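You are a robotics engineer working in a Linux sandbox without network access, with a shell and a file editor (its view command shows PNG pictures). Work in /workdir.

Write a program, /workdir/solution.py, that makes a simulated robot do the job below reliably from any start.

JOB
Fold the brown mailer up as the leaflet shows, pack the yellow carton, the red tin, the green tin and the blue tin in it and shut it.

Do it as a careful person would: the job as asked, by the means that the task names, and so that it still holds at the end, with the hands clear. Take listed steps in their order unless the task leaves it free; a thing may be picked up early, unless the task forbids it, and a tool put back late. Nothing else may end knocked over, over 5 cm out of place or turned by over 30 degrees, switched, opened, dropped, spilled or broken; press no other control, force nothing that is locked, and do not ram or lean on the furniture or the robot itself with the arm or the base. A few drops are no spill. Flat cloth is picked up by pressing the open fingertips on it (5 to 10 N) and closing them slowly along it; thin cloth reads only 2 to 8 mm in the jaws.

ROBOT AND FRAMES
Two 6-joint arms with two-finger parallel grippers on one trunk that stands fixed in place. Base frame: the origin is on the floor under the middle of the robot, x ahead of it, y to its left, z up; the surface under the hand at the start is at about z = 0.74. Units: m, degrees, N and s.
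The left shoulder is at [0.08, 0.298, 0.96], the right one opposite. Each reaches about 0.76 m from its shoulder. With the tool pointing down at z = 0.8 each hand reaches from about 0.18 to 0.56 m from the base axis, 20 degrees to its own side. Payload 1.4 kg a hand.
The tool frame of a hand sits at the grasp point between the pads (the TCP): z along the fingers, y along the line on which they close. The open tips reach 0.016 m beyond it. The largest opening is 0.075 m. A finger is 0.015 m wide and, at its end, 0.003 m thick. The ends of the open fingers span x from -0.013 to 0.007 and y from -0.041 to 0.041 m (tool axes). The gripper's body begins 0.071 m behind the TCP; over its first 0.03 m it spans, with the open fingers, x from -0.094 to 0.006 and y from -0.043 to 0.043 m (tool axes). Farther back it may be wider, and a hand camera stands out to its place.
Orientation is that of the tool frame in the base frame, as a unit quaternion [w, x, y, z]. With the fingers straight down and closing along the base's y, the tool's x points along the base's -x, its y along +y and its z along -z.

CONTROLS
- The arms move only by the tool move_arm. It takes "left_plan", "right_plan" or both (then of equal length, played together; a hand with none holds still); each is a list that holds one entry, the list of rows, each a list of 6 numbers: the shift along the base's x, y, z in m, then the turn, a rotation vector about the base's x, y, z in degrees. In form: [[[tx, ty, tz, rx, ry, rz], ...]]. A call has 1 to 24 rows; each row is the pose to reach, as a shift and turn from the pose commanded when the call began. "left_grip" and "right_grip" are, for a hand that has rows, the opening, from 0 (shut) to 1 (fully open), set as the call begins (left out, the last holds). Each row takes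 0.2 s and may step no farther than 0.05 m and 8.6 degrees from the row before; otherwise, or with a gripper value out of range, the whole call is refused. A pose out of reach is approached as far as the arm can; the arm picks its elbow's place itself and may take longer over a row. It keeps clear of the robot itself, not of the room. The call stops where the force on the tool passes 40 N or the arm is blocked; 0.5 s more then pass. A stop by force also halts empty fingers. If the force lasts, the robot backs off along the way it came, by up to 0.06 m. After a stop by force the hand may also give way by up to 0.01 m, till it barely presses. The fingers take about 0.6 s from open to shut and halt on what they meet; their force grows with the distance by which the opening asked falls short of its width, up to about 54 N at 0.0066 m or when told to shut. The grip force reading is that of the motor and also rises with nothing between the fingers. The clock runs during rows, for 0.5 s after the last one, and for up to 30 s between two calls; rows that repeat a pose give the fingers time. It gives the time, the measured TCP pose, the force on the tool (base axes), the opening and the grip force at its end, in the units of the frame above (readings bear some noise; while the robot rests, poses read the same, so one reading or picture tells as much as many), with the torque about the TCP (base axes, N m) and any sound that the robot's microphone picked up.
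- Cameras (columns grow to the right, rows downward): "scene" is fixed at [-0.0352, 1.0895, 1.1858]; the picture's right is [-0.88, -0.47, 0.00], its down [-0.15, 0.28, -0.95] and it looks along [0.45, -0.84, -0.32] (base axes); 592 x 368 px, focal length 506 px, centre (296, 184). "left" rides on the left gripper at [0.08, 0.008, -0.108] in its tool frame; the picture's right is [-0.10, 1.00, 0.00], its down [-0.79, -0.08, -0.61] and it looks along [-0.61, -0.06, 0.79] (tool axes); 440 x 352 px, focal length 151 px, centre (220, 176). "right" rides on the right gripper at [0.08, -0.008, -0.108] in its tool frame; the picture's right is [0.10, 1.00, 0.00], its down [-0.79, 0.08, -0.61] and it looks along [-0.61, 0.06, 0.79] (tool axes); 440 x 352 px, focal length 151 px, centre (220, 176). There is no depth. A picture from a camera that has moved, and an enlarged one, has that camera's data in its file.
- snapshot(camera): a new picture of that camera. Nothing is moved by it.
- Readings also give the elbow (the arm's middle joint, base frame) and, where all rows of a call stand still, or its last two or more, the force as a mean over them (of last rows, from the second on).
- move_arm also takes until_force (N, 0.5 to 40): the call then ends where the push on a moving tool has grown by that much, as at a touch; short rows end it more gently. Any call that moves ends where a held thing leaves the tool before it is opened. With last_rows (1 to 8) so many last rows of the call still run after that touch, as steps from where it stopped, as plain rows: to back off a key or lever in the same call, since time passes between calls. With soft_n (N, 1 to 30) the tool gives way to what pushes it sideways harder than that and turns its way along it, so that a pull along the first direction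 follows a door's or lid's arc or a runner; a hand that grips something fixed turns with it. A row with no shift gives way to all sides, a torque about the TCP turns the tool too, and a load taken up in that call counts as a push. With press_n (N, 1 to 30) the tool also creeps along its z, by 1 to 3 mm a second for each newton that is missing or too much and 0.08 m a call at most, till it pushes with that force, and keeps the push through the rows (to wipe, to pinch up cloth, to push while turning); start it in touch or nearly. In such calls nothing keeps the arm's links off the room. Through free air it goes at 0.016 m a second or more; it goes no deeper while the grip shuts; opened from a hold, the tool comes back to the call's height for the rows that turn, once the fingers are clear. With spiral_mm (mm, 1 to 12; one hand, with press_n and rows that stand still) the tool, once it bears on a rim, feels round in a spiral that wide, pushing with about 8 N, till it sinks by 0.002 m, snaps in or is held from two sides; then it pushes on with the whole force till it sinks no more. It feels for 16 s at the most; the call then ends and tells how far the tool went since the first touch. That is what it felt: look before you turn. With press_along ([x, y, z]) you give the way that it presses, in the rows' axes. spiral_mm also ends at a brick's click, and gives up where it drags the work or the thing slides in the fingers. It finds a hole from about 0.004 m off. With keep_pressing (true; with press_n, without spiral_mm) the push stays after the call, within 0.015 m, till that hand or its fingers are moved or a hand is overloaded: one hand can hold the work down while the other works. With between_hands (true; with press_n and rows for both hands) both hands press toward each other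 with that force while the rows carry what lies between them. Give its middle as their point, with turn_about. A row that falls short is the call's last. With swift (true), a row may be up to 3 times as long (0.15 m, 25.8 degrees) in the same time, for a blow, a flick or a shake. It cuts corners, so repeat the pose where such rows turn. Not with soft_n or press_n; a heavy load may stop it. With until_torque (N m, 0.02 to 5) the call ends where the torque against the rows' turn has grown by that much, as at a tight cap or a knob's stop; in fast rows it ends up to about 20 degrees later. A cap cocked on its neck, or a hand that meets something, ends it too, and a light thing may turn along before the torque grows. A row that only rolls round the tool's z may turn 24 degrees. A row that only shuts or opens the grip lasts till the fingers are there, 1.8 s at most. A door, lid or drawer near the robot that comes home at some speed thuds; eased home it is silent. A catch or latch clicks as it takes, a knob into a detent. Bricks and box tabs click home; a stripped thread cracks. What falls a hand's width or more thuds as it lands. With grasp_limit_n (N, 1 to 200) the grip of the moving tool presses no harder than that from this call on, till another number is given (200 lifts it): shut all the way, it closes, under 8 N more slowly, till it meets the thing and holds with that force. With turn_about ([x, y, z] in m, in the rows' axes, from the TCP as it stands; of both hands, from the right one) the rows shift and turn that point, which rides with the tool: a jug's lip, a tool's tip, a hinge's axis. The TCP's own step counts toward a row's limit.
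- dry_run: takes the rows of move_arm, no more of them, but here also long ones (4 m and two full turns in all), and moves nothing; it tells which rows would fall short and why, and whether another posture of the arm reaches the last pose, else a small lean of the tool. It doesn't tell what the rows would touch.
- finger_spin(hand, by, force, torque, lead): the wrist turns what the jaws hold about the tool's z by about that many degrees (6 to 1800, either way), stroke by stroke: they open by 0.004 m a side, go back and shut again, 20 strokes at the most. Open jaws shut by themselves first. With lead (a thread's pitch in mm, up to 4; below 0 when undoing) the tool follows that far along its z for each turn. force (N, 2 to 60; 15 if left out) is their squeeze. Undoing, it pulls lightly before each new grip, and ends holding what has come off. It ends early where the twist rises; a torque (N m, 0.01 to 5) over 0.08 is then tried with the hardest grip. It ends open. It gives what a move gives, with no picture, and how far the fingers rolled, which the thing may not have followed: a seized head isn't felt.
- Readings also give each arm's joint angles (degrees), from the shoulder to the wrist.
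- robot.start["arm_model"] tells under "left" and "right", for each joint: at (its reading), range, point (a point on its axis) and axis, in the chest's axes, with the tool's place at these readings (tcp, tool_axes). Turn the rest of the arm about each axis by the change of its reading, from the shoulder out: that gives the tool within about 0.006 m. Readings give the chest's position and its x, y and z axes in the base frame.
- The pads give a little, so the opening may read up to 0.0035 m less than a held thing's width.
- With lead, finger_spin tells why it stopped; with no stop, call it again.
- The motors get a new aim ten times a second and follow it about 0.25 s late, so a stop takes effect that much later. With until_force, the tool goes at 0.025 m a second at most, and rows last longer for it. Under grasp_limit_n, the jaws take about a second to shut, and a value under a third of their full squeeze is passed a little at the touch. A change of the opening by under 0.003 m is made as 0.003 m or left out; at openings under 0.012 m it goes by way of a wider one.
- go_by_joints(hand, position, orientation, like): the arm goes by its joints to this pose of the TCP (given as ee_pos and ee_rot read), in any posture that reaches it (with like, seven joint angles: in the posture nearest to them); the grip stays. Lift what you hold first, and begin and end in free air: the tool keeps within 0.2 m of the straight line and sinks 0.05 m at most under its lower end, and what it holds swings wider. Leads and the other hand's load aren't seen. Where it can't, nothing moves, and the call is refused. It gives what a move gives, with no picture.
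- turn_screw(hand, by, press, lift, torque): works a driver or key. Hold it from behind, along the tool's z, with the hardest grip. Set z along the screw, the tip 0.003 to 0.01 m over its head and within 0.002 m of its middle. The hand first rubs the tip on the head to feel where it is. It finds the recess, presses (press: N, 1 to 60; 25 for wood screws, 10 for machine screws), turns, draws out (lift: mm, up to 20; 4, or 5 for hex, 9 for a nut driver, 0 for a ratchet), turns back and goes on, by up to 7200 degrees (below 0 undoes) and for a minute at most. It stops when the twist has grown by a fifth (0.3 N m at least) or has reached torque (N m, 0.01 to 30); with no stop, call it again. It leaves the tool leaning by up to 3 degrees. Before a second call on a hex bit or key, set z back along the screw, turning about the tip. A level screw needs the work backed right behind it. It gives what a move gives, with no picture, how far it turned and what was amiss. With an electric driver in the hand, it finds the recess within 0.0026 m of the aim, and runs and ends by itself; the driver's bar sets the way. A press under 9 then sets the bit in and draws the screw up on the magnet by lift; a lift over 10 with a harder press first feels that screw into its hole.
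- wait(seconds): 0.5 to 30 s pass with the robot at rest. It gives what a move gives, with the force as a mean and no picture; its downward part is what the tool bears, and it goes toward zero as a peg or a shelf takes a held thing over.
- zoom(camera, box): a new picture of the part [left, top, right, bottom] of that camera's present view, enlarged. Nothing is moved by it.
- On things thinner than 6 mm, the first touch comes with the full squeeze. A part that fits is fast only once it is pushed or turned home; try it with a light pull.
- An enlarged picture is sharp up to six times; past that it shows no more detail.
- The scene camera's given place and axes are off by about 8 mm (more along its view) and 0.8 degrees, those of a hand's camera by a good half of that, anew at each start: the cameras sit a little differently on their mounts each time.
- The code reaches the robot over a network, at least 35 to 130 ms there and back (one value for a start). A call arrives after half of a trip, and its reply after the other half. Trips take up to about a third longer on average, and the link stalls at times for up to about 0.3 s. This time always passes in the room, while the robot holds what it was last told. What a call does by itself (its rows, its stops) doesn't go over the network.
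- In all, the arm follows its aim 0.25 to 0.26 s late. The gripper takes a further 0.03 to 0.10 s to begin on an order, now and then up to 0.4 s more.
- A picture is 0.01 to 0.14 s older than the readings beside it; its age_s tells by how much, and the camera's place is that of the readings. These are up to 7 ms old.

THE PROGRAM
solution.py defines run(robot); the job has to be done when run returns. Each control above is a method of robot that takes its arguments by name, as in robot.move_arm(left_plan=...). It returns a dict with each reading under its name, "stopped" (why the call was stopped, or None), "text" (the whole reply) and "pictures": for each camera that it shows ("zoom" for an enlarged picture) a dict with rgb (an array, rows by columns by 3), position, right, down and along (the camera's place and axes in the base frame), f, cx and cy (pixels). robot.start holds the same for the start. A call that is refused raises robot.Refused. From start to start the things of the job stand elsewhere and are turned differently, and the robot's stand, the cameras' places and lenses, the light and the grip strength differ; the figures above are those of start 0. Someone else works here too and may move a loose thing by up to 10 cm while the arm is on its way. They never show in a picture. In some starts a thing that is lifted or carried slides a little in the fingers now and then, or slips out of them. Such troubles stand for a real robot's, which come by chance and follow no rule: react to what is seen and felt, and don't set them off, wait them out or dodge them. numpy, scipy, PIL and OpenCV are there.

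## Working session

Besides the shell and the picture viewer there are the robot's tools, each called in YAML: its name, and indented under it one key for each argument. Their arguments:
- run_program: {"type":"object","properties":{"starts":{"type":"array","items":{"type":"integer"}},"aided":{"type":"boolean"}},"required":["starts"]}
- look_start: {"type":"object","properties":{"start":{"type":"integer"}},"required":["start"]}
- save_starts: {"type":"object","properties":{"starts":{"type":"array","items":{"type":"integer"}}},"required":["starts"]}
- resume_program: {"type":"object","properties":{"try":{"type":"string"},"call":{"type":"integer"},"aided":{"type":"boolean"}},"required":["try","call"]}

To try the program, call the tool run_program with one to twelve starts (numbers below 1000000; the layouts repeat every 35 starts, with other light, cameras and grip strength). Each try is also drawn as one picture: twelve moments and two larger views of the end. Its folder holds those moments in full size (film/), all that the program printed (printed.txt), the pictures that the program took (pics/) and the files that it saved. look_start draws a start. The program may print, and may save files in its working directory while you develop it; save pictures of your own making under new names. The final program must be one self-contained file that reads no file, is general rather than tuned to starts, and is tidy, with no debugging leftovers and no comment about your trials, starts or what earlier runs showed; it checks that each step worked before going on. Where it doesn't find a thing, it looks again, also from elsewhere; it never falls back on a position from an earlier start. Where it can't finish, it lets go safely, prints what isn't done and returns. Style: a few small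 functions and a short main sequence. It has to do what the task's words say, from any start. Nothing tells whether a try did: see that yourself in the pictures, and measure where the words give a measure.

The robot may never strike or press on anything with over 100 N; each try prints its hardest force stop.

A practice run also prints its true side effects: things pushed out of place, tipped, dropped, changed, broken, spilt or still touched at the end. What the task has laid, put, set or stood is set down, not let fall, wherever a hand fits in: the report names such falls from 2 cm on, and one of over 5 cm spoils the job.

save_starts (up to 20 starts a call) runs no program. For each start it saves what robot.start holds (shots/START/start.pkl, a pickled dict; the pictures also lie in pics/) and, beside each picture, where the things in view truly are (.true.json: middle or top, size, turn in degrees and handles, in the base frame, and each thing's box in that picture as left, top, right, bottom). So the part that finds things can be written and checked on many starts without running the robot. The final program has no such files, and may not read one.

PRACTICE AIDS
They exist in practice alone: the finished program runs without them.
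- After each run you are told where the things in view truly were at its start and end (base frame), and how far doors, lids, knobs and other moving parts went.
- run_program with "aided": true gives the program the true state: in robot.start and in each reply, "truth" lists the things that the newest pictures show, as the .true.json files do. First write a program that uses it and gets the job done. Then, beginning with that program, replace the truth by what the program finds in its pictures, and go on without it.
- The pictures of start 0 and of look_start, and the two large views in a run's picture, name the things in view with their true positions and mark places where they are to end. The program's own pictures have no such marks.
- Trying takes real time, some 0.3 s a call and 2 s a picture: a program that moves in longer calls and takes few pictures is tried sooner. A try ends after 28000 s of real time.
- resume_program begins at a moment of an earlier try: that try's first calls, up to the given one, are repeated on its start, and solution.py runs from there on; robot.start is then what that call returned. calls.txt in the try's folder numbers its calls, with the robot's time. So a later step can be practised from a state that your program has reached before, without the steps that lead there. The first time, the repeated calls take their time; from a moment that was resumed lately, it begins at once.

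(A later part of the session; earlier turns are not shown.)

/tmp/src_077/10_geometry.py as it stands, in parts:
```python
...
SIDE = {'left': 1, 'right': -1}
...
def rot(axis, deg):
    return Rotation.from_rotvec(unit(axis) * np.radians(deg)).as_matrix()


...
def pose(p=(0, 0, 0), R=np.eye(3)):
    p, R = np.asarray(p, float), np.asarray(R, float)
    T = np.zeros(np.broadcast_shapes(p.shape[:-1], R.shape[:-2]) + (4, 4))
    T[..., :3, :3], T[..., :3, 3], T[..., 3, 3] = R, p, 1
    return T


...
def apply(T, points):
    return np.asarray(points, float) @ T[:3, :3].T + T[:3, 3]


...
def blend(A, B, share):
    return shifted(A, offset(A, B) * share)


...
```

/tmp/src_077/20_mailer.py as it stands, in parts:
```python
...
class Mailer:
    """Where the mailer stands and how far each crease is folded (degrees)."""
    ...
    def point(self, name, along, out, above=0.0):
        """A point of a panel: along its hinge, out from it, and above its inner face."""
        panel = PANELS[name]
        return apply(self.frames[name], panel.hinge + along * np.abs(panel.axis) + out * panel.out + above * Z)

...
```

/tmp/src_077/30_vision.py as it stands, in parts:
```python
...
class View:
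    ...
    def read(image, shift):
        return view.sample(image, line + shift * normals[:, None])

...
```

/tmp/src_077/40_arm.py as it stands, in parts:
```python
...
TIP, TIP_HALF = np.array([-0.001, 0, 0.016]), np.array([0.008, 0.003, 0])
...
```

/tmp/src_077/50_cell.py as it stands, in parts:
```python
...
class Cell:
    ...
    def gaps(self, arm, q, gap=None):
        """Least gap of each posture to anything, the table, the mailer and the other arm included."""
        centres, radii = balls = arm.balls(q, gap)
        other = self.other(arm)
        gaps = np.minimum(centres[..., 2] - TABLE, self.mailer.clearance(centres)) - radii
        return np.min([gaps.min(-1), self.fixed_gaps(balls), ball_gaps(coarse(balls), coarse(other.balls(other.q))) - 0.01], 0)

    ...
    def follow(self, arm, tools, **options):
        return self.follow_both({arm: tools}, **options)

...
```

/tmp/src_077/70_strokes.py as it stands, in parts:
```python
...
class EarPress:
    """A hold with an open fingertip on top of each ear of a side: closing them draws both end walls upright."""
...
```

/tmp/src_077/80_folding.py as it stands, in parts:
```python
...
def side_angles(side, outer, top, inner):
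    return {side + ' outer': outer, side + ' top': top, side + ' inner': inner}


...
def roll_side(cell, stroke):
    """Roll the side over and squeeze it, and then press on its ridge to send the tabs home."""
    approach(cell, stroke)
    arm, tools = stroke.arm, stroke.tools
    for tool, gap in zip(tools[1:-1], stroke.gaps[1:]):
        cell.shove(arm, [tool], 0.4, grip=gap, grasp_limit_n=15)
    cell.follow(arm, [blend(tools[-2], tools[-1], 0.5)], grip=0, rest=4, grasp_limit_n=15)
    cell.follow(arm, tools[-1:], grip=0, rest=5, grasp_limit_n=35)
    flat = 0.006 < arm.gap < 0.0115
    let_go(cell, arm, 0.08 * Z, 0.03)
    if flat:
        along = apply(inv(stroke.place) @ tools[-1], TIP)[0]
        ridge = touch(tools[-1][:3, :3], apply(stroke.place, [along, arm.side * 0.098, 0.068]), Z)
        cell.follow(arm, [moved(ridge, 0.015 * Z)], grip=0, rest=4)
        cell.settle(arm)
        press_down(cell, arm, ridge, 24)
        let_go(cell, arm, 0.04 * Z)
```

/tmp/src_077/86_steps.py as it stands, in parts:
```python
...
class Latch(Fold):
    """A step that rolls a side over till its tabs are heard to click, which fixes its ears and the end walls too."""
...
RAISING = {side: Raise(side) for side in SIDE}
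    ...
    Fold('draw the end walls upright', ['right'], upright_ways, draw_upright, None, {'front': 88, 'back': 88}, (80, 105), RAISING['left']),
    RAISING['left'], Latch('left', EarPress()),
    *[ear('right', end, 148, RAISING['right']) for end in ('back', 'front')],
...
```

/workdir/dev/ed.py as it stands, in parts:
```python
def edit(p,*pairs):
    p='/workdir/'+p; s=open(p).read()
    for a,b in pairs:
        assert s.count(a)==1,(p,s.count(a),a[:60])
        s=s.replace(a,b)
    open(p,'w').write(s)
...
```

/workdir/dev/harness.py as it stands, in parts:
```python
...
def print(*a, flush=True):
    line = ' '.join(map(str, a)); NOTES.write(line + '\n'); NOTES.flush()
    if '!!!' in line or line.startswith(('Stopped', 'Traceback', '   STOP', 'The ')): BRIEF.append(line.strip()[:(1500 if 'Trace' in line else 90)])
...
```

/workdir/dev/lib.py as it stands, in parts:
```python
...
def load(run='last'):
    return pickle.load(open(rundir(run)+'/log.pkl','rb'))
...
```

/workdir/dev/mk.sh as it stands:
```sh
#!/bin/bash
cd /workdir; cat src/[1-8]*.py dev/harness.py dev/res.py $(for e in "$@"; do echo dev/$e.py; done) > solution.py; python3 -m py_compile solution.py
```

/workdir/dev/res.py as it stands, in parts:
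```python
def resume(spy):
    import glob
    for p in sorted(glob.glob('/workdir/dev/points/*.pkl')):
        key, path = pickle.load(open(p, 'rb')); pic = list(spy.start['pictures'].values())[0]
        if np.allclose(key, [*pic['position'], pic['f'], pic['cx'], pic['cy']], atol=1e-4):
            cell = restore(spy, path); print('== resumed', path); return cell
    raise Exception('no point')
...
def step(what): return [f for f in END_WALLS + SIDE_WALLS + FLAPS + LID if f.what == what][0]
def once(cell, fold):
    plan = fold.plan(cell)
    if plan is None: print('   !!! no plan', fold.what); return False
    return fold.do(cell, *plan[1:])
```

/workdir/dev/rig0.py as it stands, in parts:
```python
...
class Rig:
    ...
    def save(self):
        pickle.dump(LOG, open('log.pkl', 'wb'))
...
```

resume_program:
  try: "077_start3"
  call: 743
  aided: true

```text
start 3: the program ran to its end; ended at 1391 s after 53 calls; force stops 0; side effects: none; picture: runs/078_start3/film.png
truly, at the start (base frame, m): brown mailer middle [0.409, 0.044, 0.741], turned -102.0 degrees; yellow carton middle [0.407, -0.295, 0.751], turned -52.0 degrees; brown mailer inside top [0.413, 0.043, 0.743], turned -102.0 degrees; red tin middle [0.297, 0.311, 0.75], turned -78.0 degrees; green tin middle [0.39, 0.312, 0.75], turned 101.0 degrees; blue tin middle [0.498, -0.206, 0.75], turned -96.0 degrees; brown mailer left front ear middle [0.342, 0.189, 0.741], turned to -0.0 degrees (shut 90.0, open 0.0); brown mailer left outer wall middle [0.437, 0.177, 0.741], turned to 0.0 degrees (shut 90.0, open 0.0); brown mailer left wall top middle [0.444, 0.212, 0.741], turned to 0.0 degrees (shut 90.0, open 0.0); brown mailer left inner wall middle [0.452, 0.247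, 0.741], turned to 0.0 degrees (shut 90.0, open 0.0); brown mailer front wall middle [0.315, 0.064, 0.741], turned to 0.0 degrees (shut 90.0, open 0.0); brown mailer right wall top middle [0.373, -0.124, 0.741], turned to 0.0 degrees (shut 90.0, open 0.0); brown mailer right front ear middle [0.289, -0.062, 0.741], turned to -0.0 degrees (shut 90.0, open 0.0); brown mailer right inner wall middle [0.366, -0.159, 0.741], turned to 0.0 degrees (shut 90.0, open 0.0); brown mailer right outer wall middle [0.381, -0.089, 0.741], turned to 0.0 degrees (shut 90.0, open 0.0); brown mailer left back ear middle [0.529, 0.15, 0.741], turned to 0.0 degrees (shut 90.0, open 0.0)
truly, at the end (base frame, m): brown mailer middle [0.383, -0.061, 0.741], turned -90.0 degrees; yellow carton middle [0.377, -0.635, 0.751], turned -134.0 degrees; brown mailer inside top [0.387, -0.061, 0.743], turned -90.0 degrees; red tin middle [0.297, 0.311, 0.75], turned -78.0 degrees; green tin middle [0.39, 0.312, 0.75], turned 101.0 degrees; blue tin middle [0.377, -0.516, 0.75], turned -137.0 degrees; brown mailer left lid wing middle [0.453, 0.055, 0.87], turned to 0.0 degrees (shut 90.0, open 0.0); brown mailer right lid wing middle [0.452, -0.178, 0.87], turned to -2.2 degrees (shut 90.0, open 0.0); brown mailer left wall top middle [0.384, 0.039, 0.806], turned to 93.5 degrees (shut 90.0, open 0.0); brown mailer left outer wall middle [0.384, 0.043, 0.774], turned to 89.6 degrees (shut 90.0, open 0.0); brown mailer left inner wall middle [0.384, 0.035, 0.774], turned to 85.8 degrees (shut 90.0, open 0.0); brown mailer left front ear middle [0.347, 0.039, 0.774], turned to 89.5 degrees (shut 90.0, open 0.0); brown mailer right inner wall middle [0.381, -0.266, 0.753], turned to 20.1 degrees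 (shut 90.0, open 0.0); brown mailer right back ear middle [0.418, -0.164, 0.774], turned to 84.9 degrees (shut 90.0, open 0.0); brown mailer right wall top middle [0.381, -0.233, 0.742], turned to 0.4 degrees (shut 90.0, open 0.0); brown mailer tuck flap middle [0.458, -0.062, 0.96], turned to -1.4 degrees (shut 90.0, open 0.0)
truly, parts that move: brown mailer left front ear turns from 90 (shut) to 0 (open) degrees: -0 at the start, -34.5 to 150 on the way, 89.5 at the end; brown mailer left outer wall turns from 90 (shut) to 0 (open) degrees: 0 at the start, -0.2 to 90.4 on the way, 89.6 at the end; brown mailer left wall top turns from 90 (shut) to 0 (open) degrees: 0 at the start, -0.7 to 96.4 on the way, 93.5 at the end; brown mailer left inner wall turns from 90 (shut) to 0 (open) degrees: 0 at the start, -0.1 to 102.3 on the way, 85.8 at the end; brown mailer front wall turns from 90 (shut) to 0 (open) degrees: 0 at the start, 0 to 148.5 on the way, 87.5 at the end; brown mailer right wall top turns from 90 (shut) to 0 (open) degrees: 0 at the start, -0.2 to 11.6 on the way, 0.4 at the end; brown mailer right front ear turns from 90 (shut) to 0 (open) degrees: -0 at the start, -17.3 to 148 on the way, 86.7 at the end; brown mailer right inner wall turns from 90 (shut) to 0 (open) degrees: 0 at the start, -0.1 to 46.7 on the way, 20.1 at the end
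end 796 real 780 cpu 5
```

resume_program:
  try: "077_start8"
  call: 753
  aided: true

```text
start 8: the program ran to its end; ended at 1393 s after 39 calls; force stops 1, the hardest at 40 N; side effects: none; picture: runs/079_start8/film.png
truly, at the start (base frame, m): brown mailer middle [0.336, 0.009, 0.741], turned -105.0 degrees; yellow carton middle [0.21, -0.316, 0.751], turned -15.0 degrees; brown mailer inside top [0.339, 0.008, 0.743], turned -105.0 degrees; red tin middle [0.228, 0.318, 0.75], turned -8.0 degrees; green tin middle [0.395, 0.379, 0.75], turned 19.0 degrees; blue tin middle [0.453, -0.342, 0.75], turned 34.0 degrees; brown mailer right outer wall middle [0.299, -0.122, 0.741], turned to 0.0 degrees (shut 90.0, open 0.0); brown mailer right wall top middle [0.29, -0.156, 0.741], turned to 0.0 degrees (shut 90.0, open 0.0); brown mailer right back ear middle [0.393, -0.14, 0.741], turned to 0.0 degrees (shut 90.0, open 0.0); brown mailer left front ear middle [0.278, 0.159, 0.741], turned to -0.0 degrees (shut 90.0, open 0.0); brown mailer left outer wall middle [0.372, 0.14, 0.741], turned to 0.0 degrees (shut 90.0, open 0.0); brown mailer right inner wall middle [0.28, -0.19, 0.741], turned to 0.0 degrees (shut 90.0, open 0.0); brown mailer left wall top middle [0.381, 0.175, 0.741], turned to 0.0 degrees (shut 90.0, open 0.0); brown mailer right front ear middle [0.21, -0.089, 0.741], turned to -0.0 degrees (shut 90.0, open 0.0); brown mailer front wall middle [0.243, 0.035, 0.741], turned to 0.0 degrees (shut 90.0, open 0.0); brown mailer left inner wall middle [0.391, 0.209, 0.741], turned to 0.0 degrees (shut 90.0, open 0.0)
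truly, at the end (base frame, m): brown mailer middle [0.402, -0.104, 0.741], turned -90.0 degrees; yellow carton middle [0.363, -0.505, 0.751], turned -89.0 degrees; brown mailer inside top [0.406, -0.104, 0.743], turned -90.0 degrees; red tin middle [0.228, 0.318, 0.75], turned -8.0 degrees; green tin middle [0.395, 0.379, 0.75], turned 19.0 degrees; blue tin middle [0.479, -0.507, 0.75], turned 27.0 degrees; brown mailer left lid wing middle [0.477, 0.013, 0.87], turned to 0.1 degrees (shut 90.0, open 0.0); brown mailer right lid wing middle [0.476, -0.22, 0.87], turned to 2.2 degrees (shut 90.0, open 0.0); brown mailer left inner wall middle [0.402, 0.012, 0.817], turned to 38.4 degrees (shut 90.0, open 0.0); brown mailer left wall top middle [0.402, 0.039, 0.796], turned to 56.4 degrees (shut 90.0, open 0.0); brown mailer tuck flap middle [0.486, -0.104, 0.959], turned to -1.4 degrees (shut 90.0, open 0.0); brown mailer right inner wall middle [0.402, -0.309, 0.752], turned to 18.9 degrees (shut 90.0, open 0.0); brown mailer left back ear middle [0.44, -0.003, 0.775], turned to 89.2 degrees (shut 90.0, open 0.0); brown mailer lid middle [0.477, -0.104, 0.869], turned to -1.3 degrees (shut 90.0, open 0.0); brown mailer left outer wall middle [0.402, 0.02, 0.767], turned to 51.3 degrees (shut 90.0, open 0.0); brown mailer right back ear middle [0.44, -0.204, 0.775], turned to 88.0 degrees (shut 90.0, open 0.0)
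truly, parts that move: brown mailer right outer wall turns from 90 (shut) to 0 (open) degrees: 0 at the start, -0.2 to 0.1 on the way, 0 at the end; brown mailer right wall top turns from 90 (shut) to 0 (open) degrees: 0 at the start, -0.3 to 11.5 on the way, 0.6 at the end; brown mailer right back ear turns from 90 (shut) to 0 (open) degrees: 0 at the start, -30.1 to 156.4 on the way, 88 at the end; brown mailer left front ear turns from 90 (shut) to 0 (open) degrees: -0 at the start, -47.5 to 150.6 on the way, 89.2 at the end; brown mailer left outer wall turns from 90 (shut) to 0 (open) degrees: 0 at the start, -0.2 to 90.5 on the way, 51.3 at the end; brown mailer right inner wall turns from 90 (shut) to 0 (open) degrees: 0 at the start, 0 to 44.2 on the way, 18.9 at the end; brown mailer left wall top turns from 90 (shut) to 0 (open) degrees: 0 at the start, -0.6 to 98 on the way, 56.4 at the end; brown mailer right front ear turns from 90 (shut) to 0 (open) degrees: -0 at the start, -47.5 to 150.6 on the way, 87.7 at the end
!!! NOT DONE roll over the left side 792
end 792 real 768 cpu 6
```

```bash
cd /workdir; ls runs | tail -3; python3 dev/rolls.py 3 078 079; grep -h "after roll" runs/07[89]*/notes.txt | cut -c1-150
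```

```text
077_start8
078_start3
079_start8
078_3 743 roll L 70/58/28 78/60/29 88/60/29 90/70/33 90/81/39 90/91/46 90/94/55 90/96/64 CLICK786 f85,86 b88,88 e90,90 gap 25.4,8.6
079_8 753 roll L 66/67/24 77/66/25 89/63/24 90/77/27 90/89/31 90/93/42 90/98/52 90/98/62 FAIL f86,86 b86,86 e90,90 gap 26.4,23.0
   [778] after roll_side: [388. -59.   0. 741.   0.] LFE=90 LO=90 LI=102 LT=78 LBE=90 RFE=87 front=86 RBE=85 back=88
   [789] after roll_side: [388. -59.   0. 741.   0.] LT=94 LFE=90 LI=86 LO=90 RFE=87 front=87 RBE=85 back=88 LBE=90
   [784] after roll_side: [ 403. -103.    0.  741.    0.] LFE=90 LI=77 LO=89 LT=88 LBE=90 front=86 RFE=88 RBE=88 back=86
```

```bash
cd /workdir && awk '$1>=780 && $1<=786' runs/079_start8/trace.txt | cut -c1-150; grep STOP runs/079_start8/notes.txt; cat > /tmp/e.py <<'E'
exec(open('dev/ed.py').read())
edit('src/80_folding.py',
("""    cell.follow(arm, [blend(tools[-2], tools[-1], 0.5)], grip=0, rest=4, grasp_limit_n=15)
""","""    for lean in (0, 9, -2, 7, -2, 7):  # rocking lets the tabs ride over the floor
        if arm.gap > 0.013:
            R = tools[-1][:3, :3] @ rot(X, arm.side * lean)
            foot = apply(tools[-1], TIP + arm.side * stroke.gaps[-1] / 2 * Y)
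            cell.follow(arm, [pose(foot - R @ (TIP + arm.side * (arm.gap / 2 - 0.002) * Y), R)], pace=0.004, grip=0, rest=3, grasp_limit_n=20)
"""))
edit('src/86_steps.py',("Latch('left', EarPress())","Latch('left', RAISING['left'].hold)"))
E
python3 /tmp/e.py; cat > dev/e1.py <<'E'
def experiment(spy):
    cell = resume(spy)
    once(cell, step('roll over the left side'))
E
dev/mk.sh pk e1
```

```text
780 l n2 tip[-24.   90.7  13. ] miss[0.8 0.4 1. ] F[-2.4  5.3  3.6] gap 28.2 lead[ 0.1  0.3 -0.2  0.3 -0.3  0.4] shove<roll_side<do
782 l n5 tip[-23.7  92.1  12.6] miss[ 1.1 -2.8  2.3] F[-0.4  2.3  7.1] gap 26.4 lead[ 0.1  0.3 -0.2  0.3 -0.2  0.4] roll_side<do<do
783 l n6 tip[-23.8  94.1  12.4] miss[ 1.1 -5.3  3.9] F[-1.2  3.8  8.3] gap 23.0 lead[ 0.1  0.3 -0.2  0.3 -0.2  0.4] roll_side<do<do
785 l n4 tip[-22.8  91.8  12.5] miss[ 0.9 -2.1  0.1] F[ 1.4 -1.2 -0.8] gap 29.9 lead[0. 0. 0. 0. 0. 0.] let_go<roll_side<do
786 l n7 tip[-25.   95.   90.9] miss[-1.2  1.  -1.4] F[ 0.6  0.1 -3.7] gap 29.9 lead[0. 0. 0. 0. 0. 0.] let_go<roll_side<do
```

resume_program:
  try: "077_start8"
  call: 753
  aided: true

```text
start 8: the program ran to its end; ended at 1415 s after 54 calls; force stops 0; side effects: none; picture: runs/080_start8/film.png
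truly, at the start (base frame, m): brown mailer middle [0.336, 0.009, 0.741], turned -105.0 degrees; yellow carton middle [0.21, -0.316, 0.751], turned -15.0 degrees; brown mailer inside top [0.339, 0.008, 0.743], turned -105.0 degrees; red tin middle [0.228, 0.318, 0.75], turned -8.0 degrees; green tin middle [0.395, 0.379, 0.75], turned 19.0 degrees; blue tin middle [0.453, -0.342, 0.75], turned 34.0 degrees; brown mailer right outer wall middle [0.299, -0.122, 0.741], turned to 0.0 degrees (shut 90.0, open 0.0); brown mailer right wall top middle [0.29, -0.156, 0.741], turned to 0.0 degrees (shut 90.0, open 0.0); brown mailer right back ear middle [0.393, -0.14, 0.741], turned to 0.0 degrees (shut 90.0, open 0.0); brown mailer left front ear middle [0.278, 0.159, 0.741], turned to -0.0 degrees (shut 90.0, open 0.0); brown mailer left outer wall middle [0.372, 0.14, 0.741], turned to 0.0 degrees (shut 90.0, open 0.0); brown mailer right inner wall middle [0.28, -0.19, 0.741], turned to 0.0 degrees (shut 90.0, open 0.0); brown mailer left wall top middle [0.381, 0.175, 0.741], turned to 0.0 degrees (shut 90.0, open 0.0); brown mailer right front ear middle [0.21, -0.089, 0.741], turned to -0.0 degrees (shut 90.0, open 0.0); brown mailer front wall middle [0.243, 0.035, 0.741], turned to 0.0 degrees (shut 90.0, open 0.0); brown mailer left inner wall middle [0.391, 0.209, 0.741], turned to 0.0 degrees (shut 90.0, open 0.0)
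truly, at the end (base frame, m): brown mailer middle [0.399, -0.104, 0.741], turned -90.0 degrees; yellow carton middle [0.363, -0.505, 0.751], turned -89.0 degrees; brown mailer inside top [0.403, -0.104, 0.743], turned -90.0 degrees; red tin middle [0.228, 0.318, 0.75], turned -8.0 degrees; green tin middle [0.395, 0.379, 0.75], turned 19.0 degrees; blue tin middle [0.479, -0.507, 0.75], turned 27.0 degrees; brown mailer left lid wing middle [0.474, 0.013, 0.87], turned to 0.1 degrees (shut 90.0, open 0.0); brown mailer right lid wing middle [0.473, -0.22, 0.87], turned to 2.2 degrees (shut 90.0, open 0.0); brown mailer right inner wall middle [0.399, -0.309, 0.752], turned to 18.9 degrees (shut 90.0, open 0.0); brown mailer tuck flap middle [0.483, -0.104, 0.959], turned to -1.4 degrees (shut 90.0, open 0.0); brown mailer left wall top middle [0.398, -0.004, 0.808], turned to 69.4 degrees (shut 90.0, open 0.0); brown mailer right wall top middle [0.399, -0.276, 0.742], turned to 0.6 degrees (shut 90.0, open 0.0); brown mailer right back ear middle [0.437, -0.205, 0.775], turned to 88.0 degrees (shut 90.0, open 0.0); brown mailer right front ear middle [0.361, -0.205, 0.775], turned to 87.7 degrees (shut 90.0, open 0.0); brown mailer right outer wall middle [0.399, -0.24, 0.742], turned to 0.0 degrees (shut 90.0, open 0.0); brown mailer left back ear middle [0.436, -0.004, 0.775], turned to 89.6 degrees (shut 90.0, open 0.0)
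truly, parts that move: brown mailer right outer wall turns from 90 (shut) to 0 (open) degrees: 0 at the start, 0 to 0 on the way, 0 at the end; brown mailer right wall top turns from 90 (shut) to 0 (open) degrees: 0 at the start, 0 to 0.6 on the way, 0.6 at the end; brown mailer right back ear turns from 90 (shut) to 0 (open) degrees: 0 at the start, 0 to 88 on the way, 88 at the end; brown mailer left front ear turns from 90 (shut) to 0 (open) degrees: -0 at the start, -0 to 90.7 on the way, 89.6 at the end; brown mailer left outer wall turns from 90 (shut) to 0 (open) degrees: 0 at the start, 0 to 90.4 on the way, 89.9 at the end; brown mailer right inner wall turns from 90 (shut) to 0 (open) degrees: 0 at the start, 0 to 18.9 on the way, 18.9 at the end; brown mailer left wall top turns from 90 (shut) to 0 (open) degrees: 0 at the start, 0 to 95.9 on the way, 69.4 at the end; brown mailer right front ear turns from 90 (shut) to 0 (open) degrees: -0 at the start, -0 to 87.7 on the way, 87.7 at the end
!!! NOT DONE roll over the left side 807
end 807 real 57 cpu 5
```

```bash
cd /workdir; python3 dev/rolls.py 3 080; grep -h "after roll" runs/080*/notes.txt | cut -c1-150;  awk '$1>=779 && $1<=790' runs/080_start8/trace.txt | cut -c1-130
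```

```text
080_8 753 roll L 67/68/24 78/66/25 90/63/24 90/78/29 90/90/32 90/94/42 90/96/55 90/96/65 FAIL f85,85 b86,86 e90,90 gap 26.0,20.9
   [791] after roll_side: [ 403. -102.    1.  741.    0.] LFE=90 LO=90 LI=110 LT=70 LBE=90 RFE=88 front=85 RBE=88 back=86
   [800] after roll_side: [ 404. -102.    1.  741.    0.] LT=70 LFE=90 LI=109 LO=90 RFE=88 front=85 RBE=88 back=86 LBE=90
779 l n2 tip[-22.7  84.   28.2] miss[0.8 0.3 1.1] F[-2.9  5.2  3.9] gap 43.3 lead[ 0.3  0.3 -0.1 -0.1 -0.4  0.5] shove<roll_side<d
781 l n2 tip[-23.5  87.6  19. ] miss[0.7 0.9 0.5] F[1.  3.2 4.5] gap 35.4 lead[ 0.2  0.3 -0.1 -0.1 -0.4  0.6] shove<roll_side<do
783 l n2 tip[-24.2  90.9  12.1] miss[0.6 0.4 0.1] F[-1.   3.2  4.1] gap 28.2 lead[ 0.2  0.3  0.2 -0.5 -0.8  0.7] shove<roll_side<d
785 l n4 tip[-24.7  92.   10.8] miss[ 0.4 -0.5  2.3] F[ 4.7  1.8 11.7] gap 26.0 lead[ 0.1  0.3  0.3 -0.5 -1.2  0.9] roll_side<do<d
786 l n6 tip[-24.2  94.5  10.6] miss[1.1 0.6 0.4] F[ 3.5 -0.3  9. ] gap 20.9 lead[ 0.1  0.3  0.3 -0.5 -1.2  0.9] roll_side<do<do
787 l n7 tip[-24.3  94.5   8.9] miss[ 0.6 -1.5  0.7] F[-1.8  7.1  5.3] gap 20.9 lead[ 0.1  0.3  0.3 -0.5 -1.2  0.9] roll_side<do<d
788 l n6 tip[-23.9  97.    9. ] miss[ 1.2  0.7 -0.5] F[ 6.5 -2.3  2.4] gap 14.6 lead[ 0.1  0.3  0.3 -0.5 -1.2  0.9] roll_side<do<d
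789 l n6 tip[-23.8 100.2   7.9] miss[ 1.1  1.  -0.5] F[ 5.2 -0.4  3.6] gap 8.7 lead[ 0.1  0.3  0.3 -0.5 -1.2  0.9] roll_side<do<do
790 l n6 tip[-23.6 100.6   7.6] miss[ 1.3  0.7 -0.9] F[ 5.1 -2.1  3.4] gap 8.7 lead[ 0.1  0.3  0.3 -0.5 -1.2  0.9] roll_side<do<do
```

```bash
cd /workdir && awk '$1>=792 && $1<=801' runs/080_start8/trace.txt | cut -c1-130; tail -6 runs/080_start8/notes.txt | cut -c1-200;  awk '$1>=783 && $1<=789' runs/078_start3/trace.txt | cut -c1-130; ls runs/080_start8/pics | tail -8; python3 - <<'E'
from PIL import Image
import glob
f=sorted(glob.glob('/workdir/runs/080_start8/pics/*.png'))[-5:]
ims=[Image.open(x).convert('RGB') for x in (f[0],f[1],f[3])]
W=Image.new('RGB',(592*2+460,400))
x=0
for i in ims: W.paste(i,(x,0)); x+=i.width
W.save('/tmp/a.png')
E
```

```text
792 l n4 tip[-23.5 101.7   7.3] miss[ 0.1  1.1 -0.3] F[ 1.6 -1.5  0.1] gap 29.6 lead[0. 0. 0. 0. 0. 0.] let_go<roll_side<do
793 l n7 tip[-23.3 101.2  85.1] miss[ 0.3  0.6 -2.5] F[ 0.5  0.8 -3. ] gap 29.6 lead[0. 0. 0. 0. 0. 0.] let_go<roll_side<do
794 l n5 tip[-24.2  99.1  85.4] miss[0.7 1.  0.4] F[-3.1  3.8 -0.2] gap 0.0 lead[0. 0. 0. 0. 0. 0.] roll_side<do<do
795 l n2 tip[-25.   98.   85.2] miss[-0.  -0.   0.3] F[ 0.5 -0.4  1.7] gap 0.0 lead[-0.   0.1 -0.1  0.  -0.4  0. ] settle<roll_sid
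796 l n6 tip[-26.5  99.7  70.1] miss[-1.3  1.6  1.2] F[ 1.8 -1.   5.2] gap 0.0 lead[-0.   0.1 -0.1  0.  -0.4  0. ] press_down<roll
797 l n2 tip[-26.4 100.2  69.6] miss[-1.2  2.2 -0.3] F[ 2.  -1.8  8.1] gap 0.0 lead[-0.   0.1 -0.1  0.  -0.4  0. ] press_down<roll
798 l n2 tip[-26.6 100.7  68.1] miss[-1.5  2.6 -1.5] F[ 2.  -1.1 16.3] gap 0.0 lead[-0.   0.1 -0.1  0.  -0.4  0. ] press_down<roll
799 l n2 tip[-27.2 101.5  66.7] miss[-2.   3.3 -2.8] F[-1.3  1.4 23.5] gap 0.0 lead[-0.   0.1 -0.1  0.  -0.4  0. ] press_down<roll
801 l n4 tip[-27.4 102.  103.7] miss[-0.   0.5 -3. ] F[-3.5  3.  -1.6] gap 0.0 lead[0. 0. 0. 0. 0. 0.] let_go<roll_side<do
   [784] peek roll_side: [ 403. -103.    0.  741.    0.] LFE=90 LI=65 LO=90 LT=96 LBE=90 RFE=88 front=85 RBE=88 back=86
   [791] after roll_side: [ 403. -102.    1.  741.    0.] LFE=90 LO=90 LI=110 LT=70 LBE=90 RFE=88 front=85 RBE=88 back=86
   [800] after roll_side: [ 404. -102.    1.  741.    0.] LT=70 LFE=90 LI=109 LO=90 RFE=88 front=85 RBE=88 back=86 LBE=90
   [807] inspect<do [ 387.4 -113.6   -1.2] err [-11.6  -9.6  -1.2] n735 s0.003 front=83 back=86 LFE=90 LBE=90(90) LW=-1(0) LO=86 LT=78(69) LI=90 RW=1(2)
   !!! NOT DONE roll over the left side 807
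== end 807 real 57 waited 53 cpu 5
783 l n2 tip[-25.4  96.4  85.3] miss[-0.5 -1.6  0.3] F[ 0.4  0.3 -2.1] gap 0.0 lead[ 0.4 -0.2  0.1 -0.3  0.2  0.2] settle<roll_sid
784 l n2 tip[-25.3  97.3  84.8] miss[-0.3 -0.6 -0.2] F[ 2.7 -1.8 -1.2] gap 0.0 lead[ 0.1 -0.1  0.1 -0.2  0.1  0.2] settle<roll_sid
785 l n6 tip[-25.4  98.3  69.2] miss[-0.4  0.4  0.3] F[1.1 0.  3.1] gap 0.0 lead[ 0.1 -0.1  0.1 -0.2  0.1  0.2] press_down<roll_si
786 l n2 tip[-25.2  98.8  68.6] miss[-0.2  0.8 -1.4] F[ 2.8 -3.1  6.4] gap 0.0 lead[ 0.1 -0.1  0.1 -0.2  0.1  0.2] press_down<roll
787 l n2 tip[-25.5  99.   67. ] miss[-0.5  1.  -1.6] F[ 0.5  0.4 13.2] gap 0.0 lead[ 0.1 -0.1  0.1 -0.2  0.1  0.2] press_down<roll
788 l n2 tip[-25.7  98.7  65.4] miss[-0.7  0.7 -3.1] F[ 1.3 -0.8 20. ] gap 0.0 lead[ 0.1 -0.1  0.1 -0.2  0.1  0.2] press_down<roll
860_zoom.json
860_zoom.png
866_left.json
866_left.png
867_right.json
867_right.png
868_zoom.json
868_zoom.png
```

View /tmp/a.png

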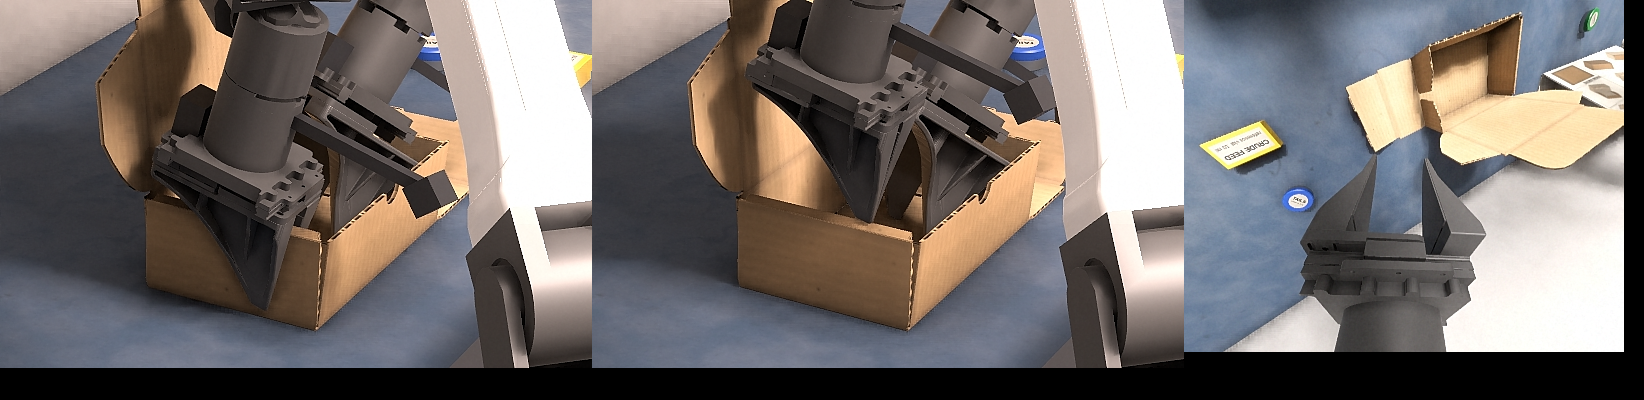

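```bash
cd /workdir && cat > dev/foot.py <<'E'
exec(open('/workdir/dev/lib.py').read())
run,a,b=sys.argv[1],int(sys.argv[2]),int(sys.argv[3])
for e in load(run):
    t={x['name'][13:]:x['now'] for x in e['r'].get('truth') or [] if 'now' in x}
    for s in SIDE:
      k=[s+' outer wall',s+' wall top',s+' inner wall']
      if a<=e['n']<=b and all(x in t for x in k) and t[k[0]]>80 and 'pic' in e:
        M=Mailer(np.eye(4),side_angles(s,*[t[x] for x in k])); print(run,e['n'],s,[t[x] for x in k],'foot',M.point(s+' inner',0,0.0633)[1:]*1000,'hinge',M.point(s+' inner',0,0)[1:]*1000,t.get('front wall'),t.get('back wall'))
E
python3 dev/foot.py 080 784 807; python3 dev/foot.py 078 775 796;  python3 dev/foot.py 079 779 790; python3 dev/foot.py 074_start7 1400 1500 | tail -3
python3 - <<'E'
exec(open('/workdir/dev/lib.py').read())
import cv2
L=load('077_start3'); 
fs=sorted(glob.glob('/workdir/runs/077_start3/pics/*_left.png')+glob.glob('/workdir/runs/077_start3/pics/*_right.png'),key=lambda f:int(f.split('/')[-1].split('_')[0]))
print(len(fs),fs[10:14])
E
```

```text
080 784 left [90.0, 95.9, 64.9] foot [75.52  6.01] hinge [96.34 65.79] 85.4 85.6
080 791 left [89.9, 70.4, 109.7] foot [96.82  5.53] hinge [96.82 68.83] 85.3 85.5
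080 800 left [89.9, 69.5, 109.0] foot [95.09  5.65] hinge [96.85 68.93] 85.3 85.5
078 775 left [89.8, 96.4, 64.4] foot [75.54  6.05] hinge [96.57 65.75] 85.5 88.1
078 778 left [90.0, 78.1, 102.3] foot [96.89  4.62] hinge [96.45 67.92] 85.7 88.1
078 789 left [89.6, 93.5, 85.8] foot [95.55  2.84] hinge [96.76 66.13] 86.6 88.1
078 794 left [89.6, 93.5, 85.8] foot [95.55  2.84] hinge [96.76 66.13] None None
078 795 left [89.6, 93.5, 85.8] foot [95.55  2.84] hinge [96.76 66.13] None None
078 796 left [89.6, 93.5, 85.8] foot [95.55  2.84] hinge [96.76 66.13] None None
079 779 left [89.9, 97.9, 52.2] foot [64.83 10.74] hinge [96.48 65.56] 85.8 85.8
079 781 left [89.8, 97.9, 62.3] foot [74.94  6.09] hinge [96.59 65.58] 85.8 85.9
079 784 left [89.3, 88.1, 76.8] foot [79.87  5.9 ] hinge [97.1  66.81] 85.8 85.9
074_start7 1495 right [89.6, 93.8, 85.5] foot [-95.55   2.8 ] hinge [-96.77  66.09] None None
074_start7 1496 right [89.6, 93.8, 85.5] foot [-95.55   2.8 ] hinge [-96.77  66.09] None None
074_start7 1497 right [89.6, 93.8, 85.5] foot [-95.55   2.8 ] hinge [-96.77  66.09] None None
149 ['/workdir/runs/077_start3/pics/030_left.png', '/workdir/runs/077_start3/pics/035_right.png', '/workdir/runs/077_start3/pics/038_right.png', '/workdir/runs/077_start3/pics/040_right.png']
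```

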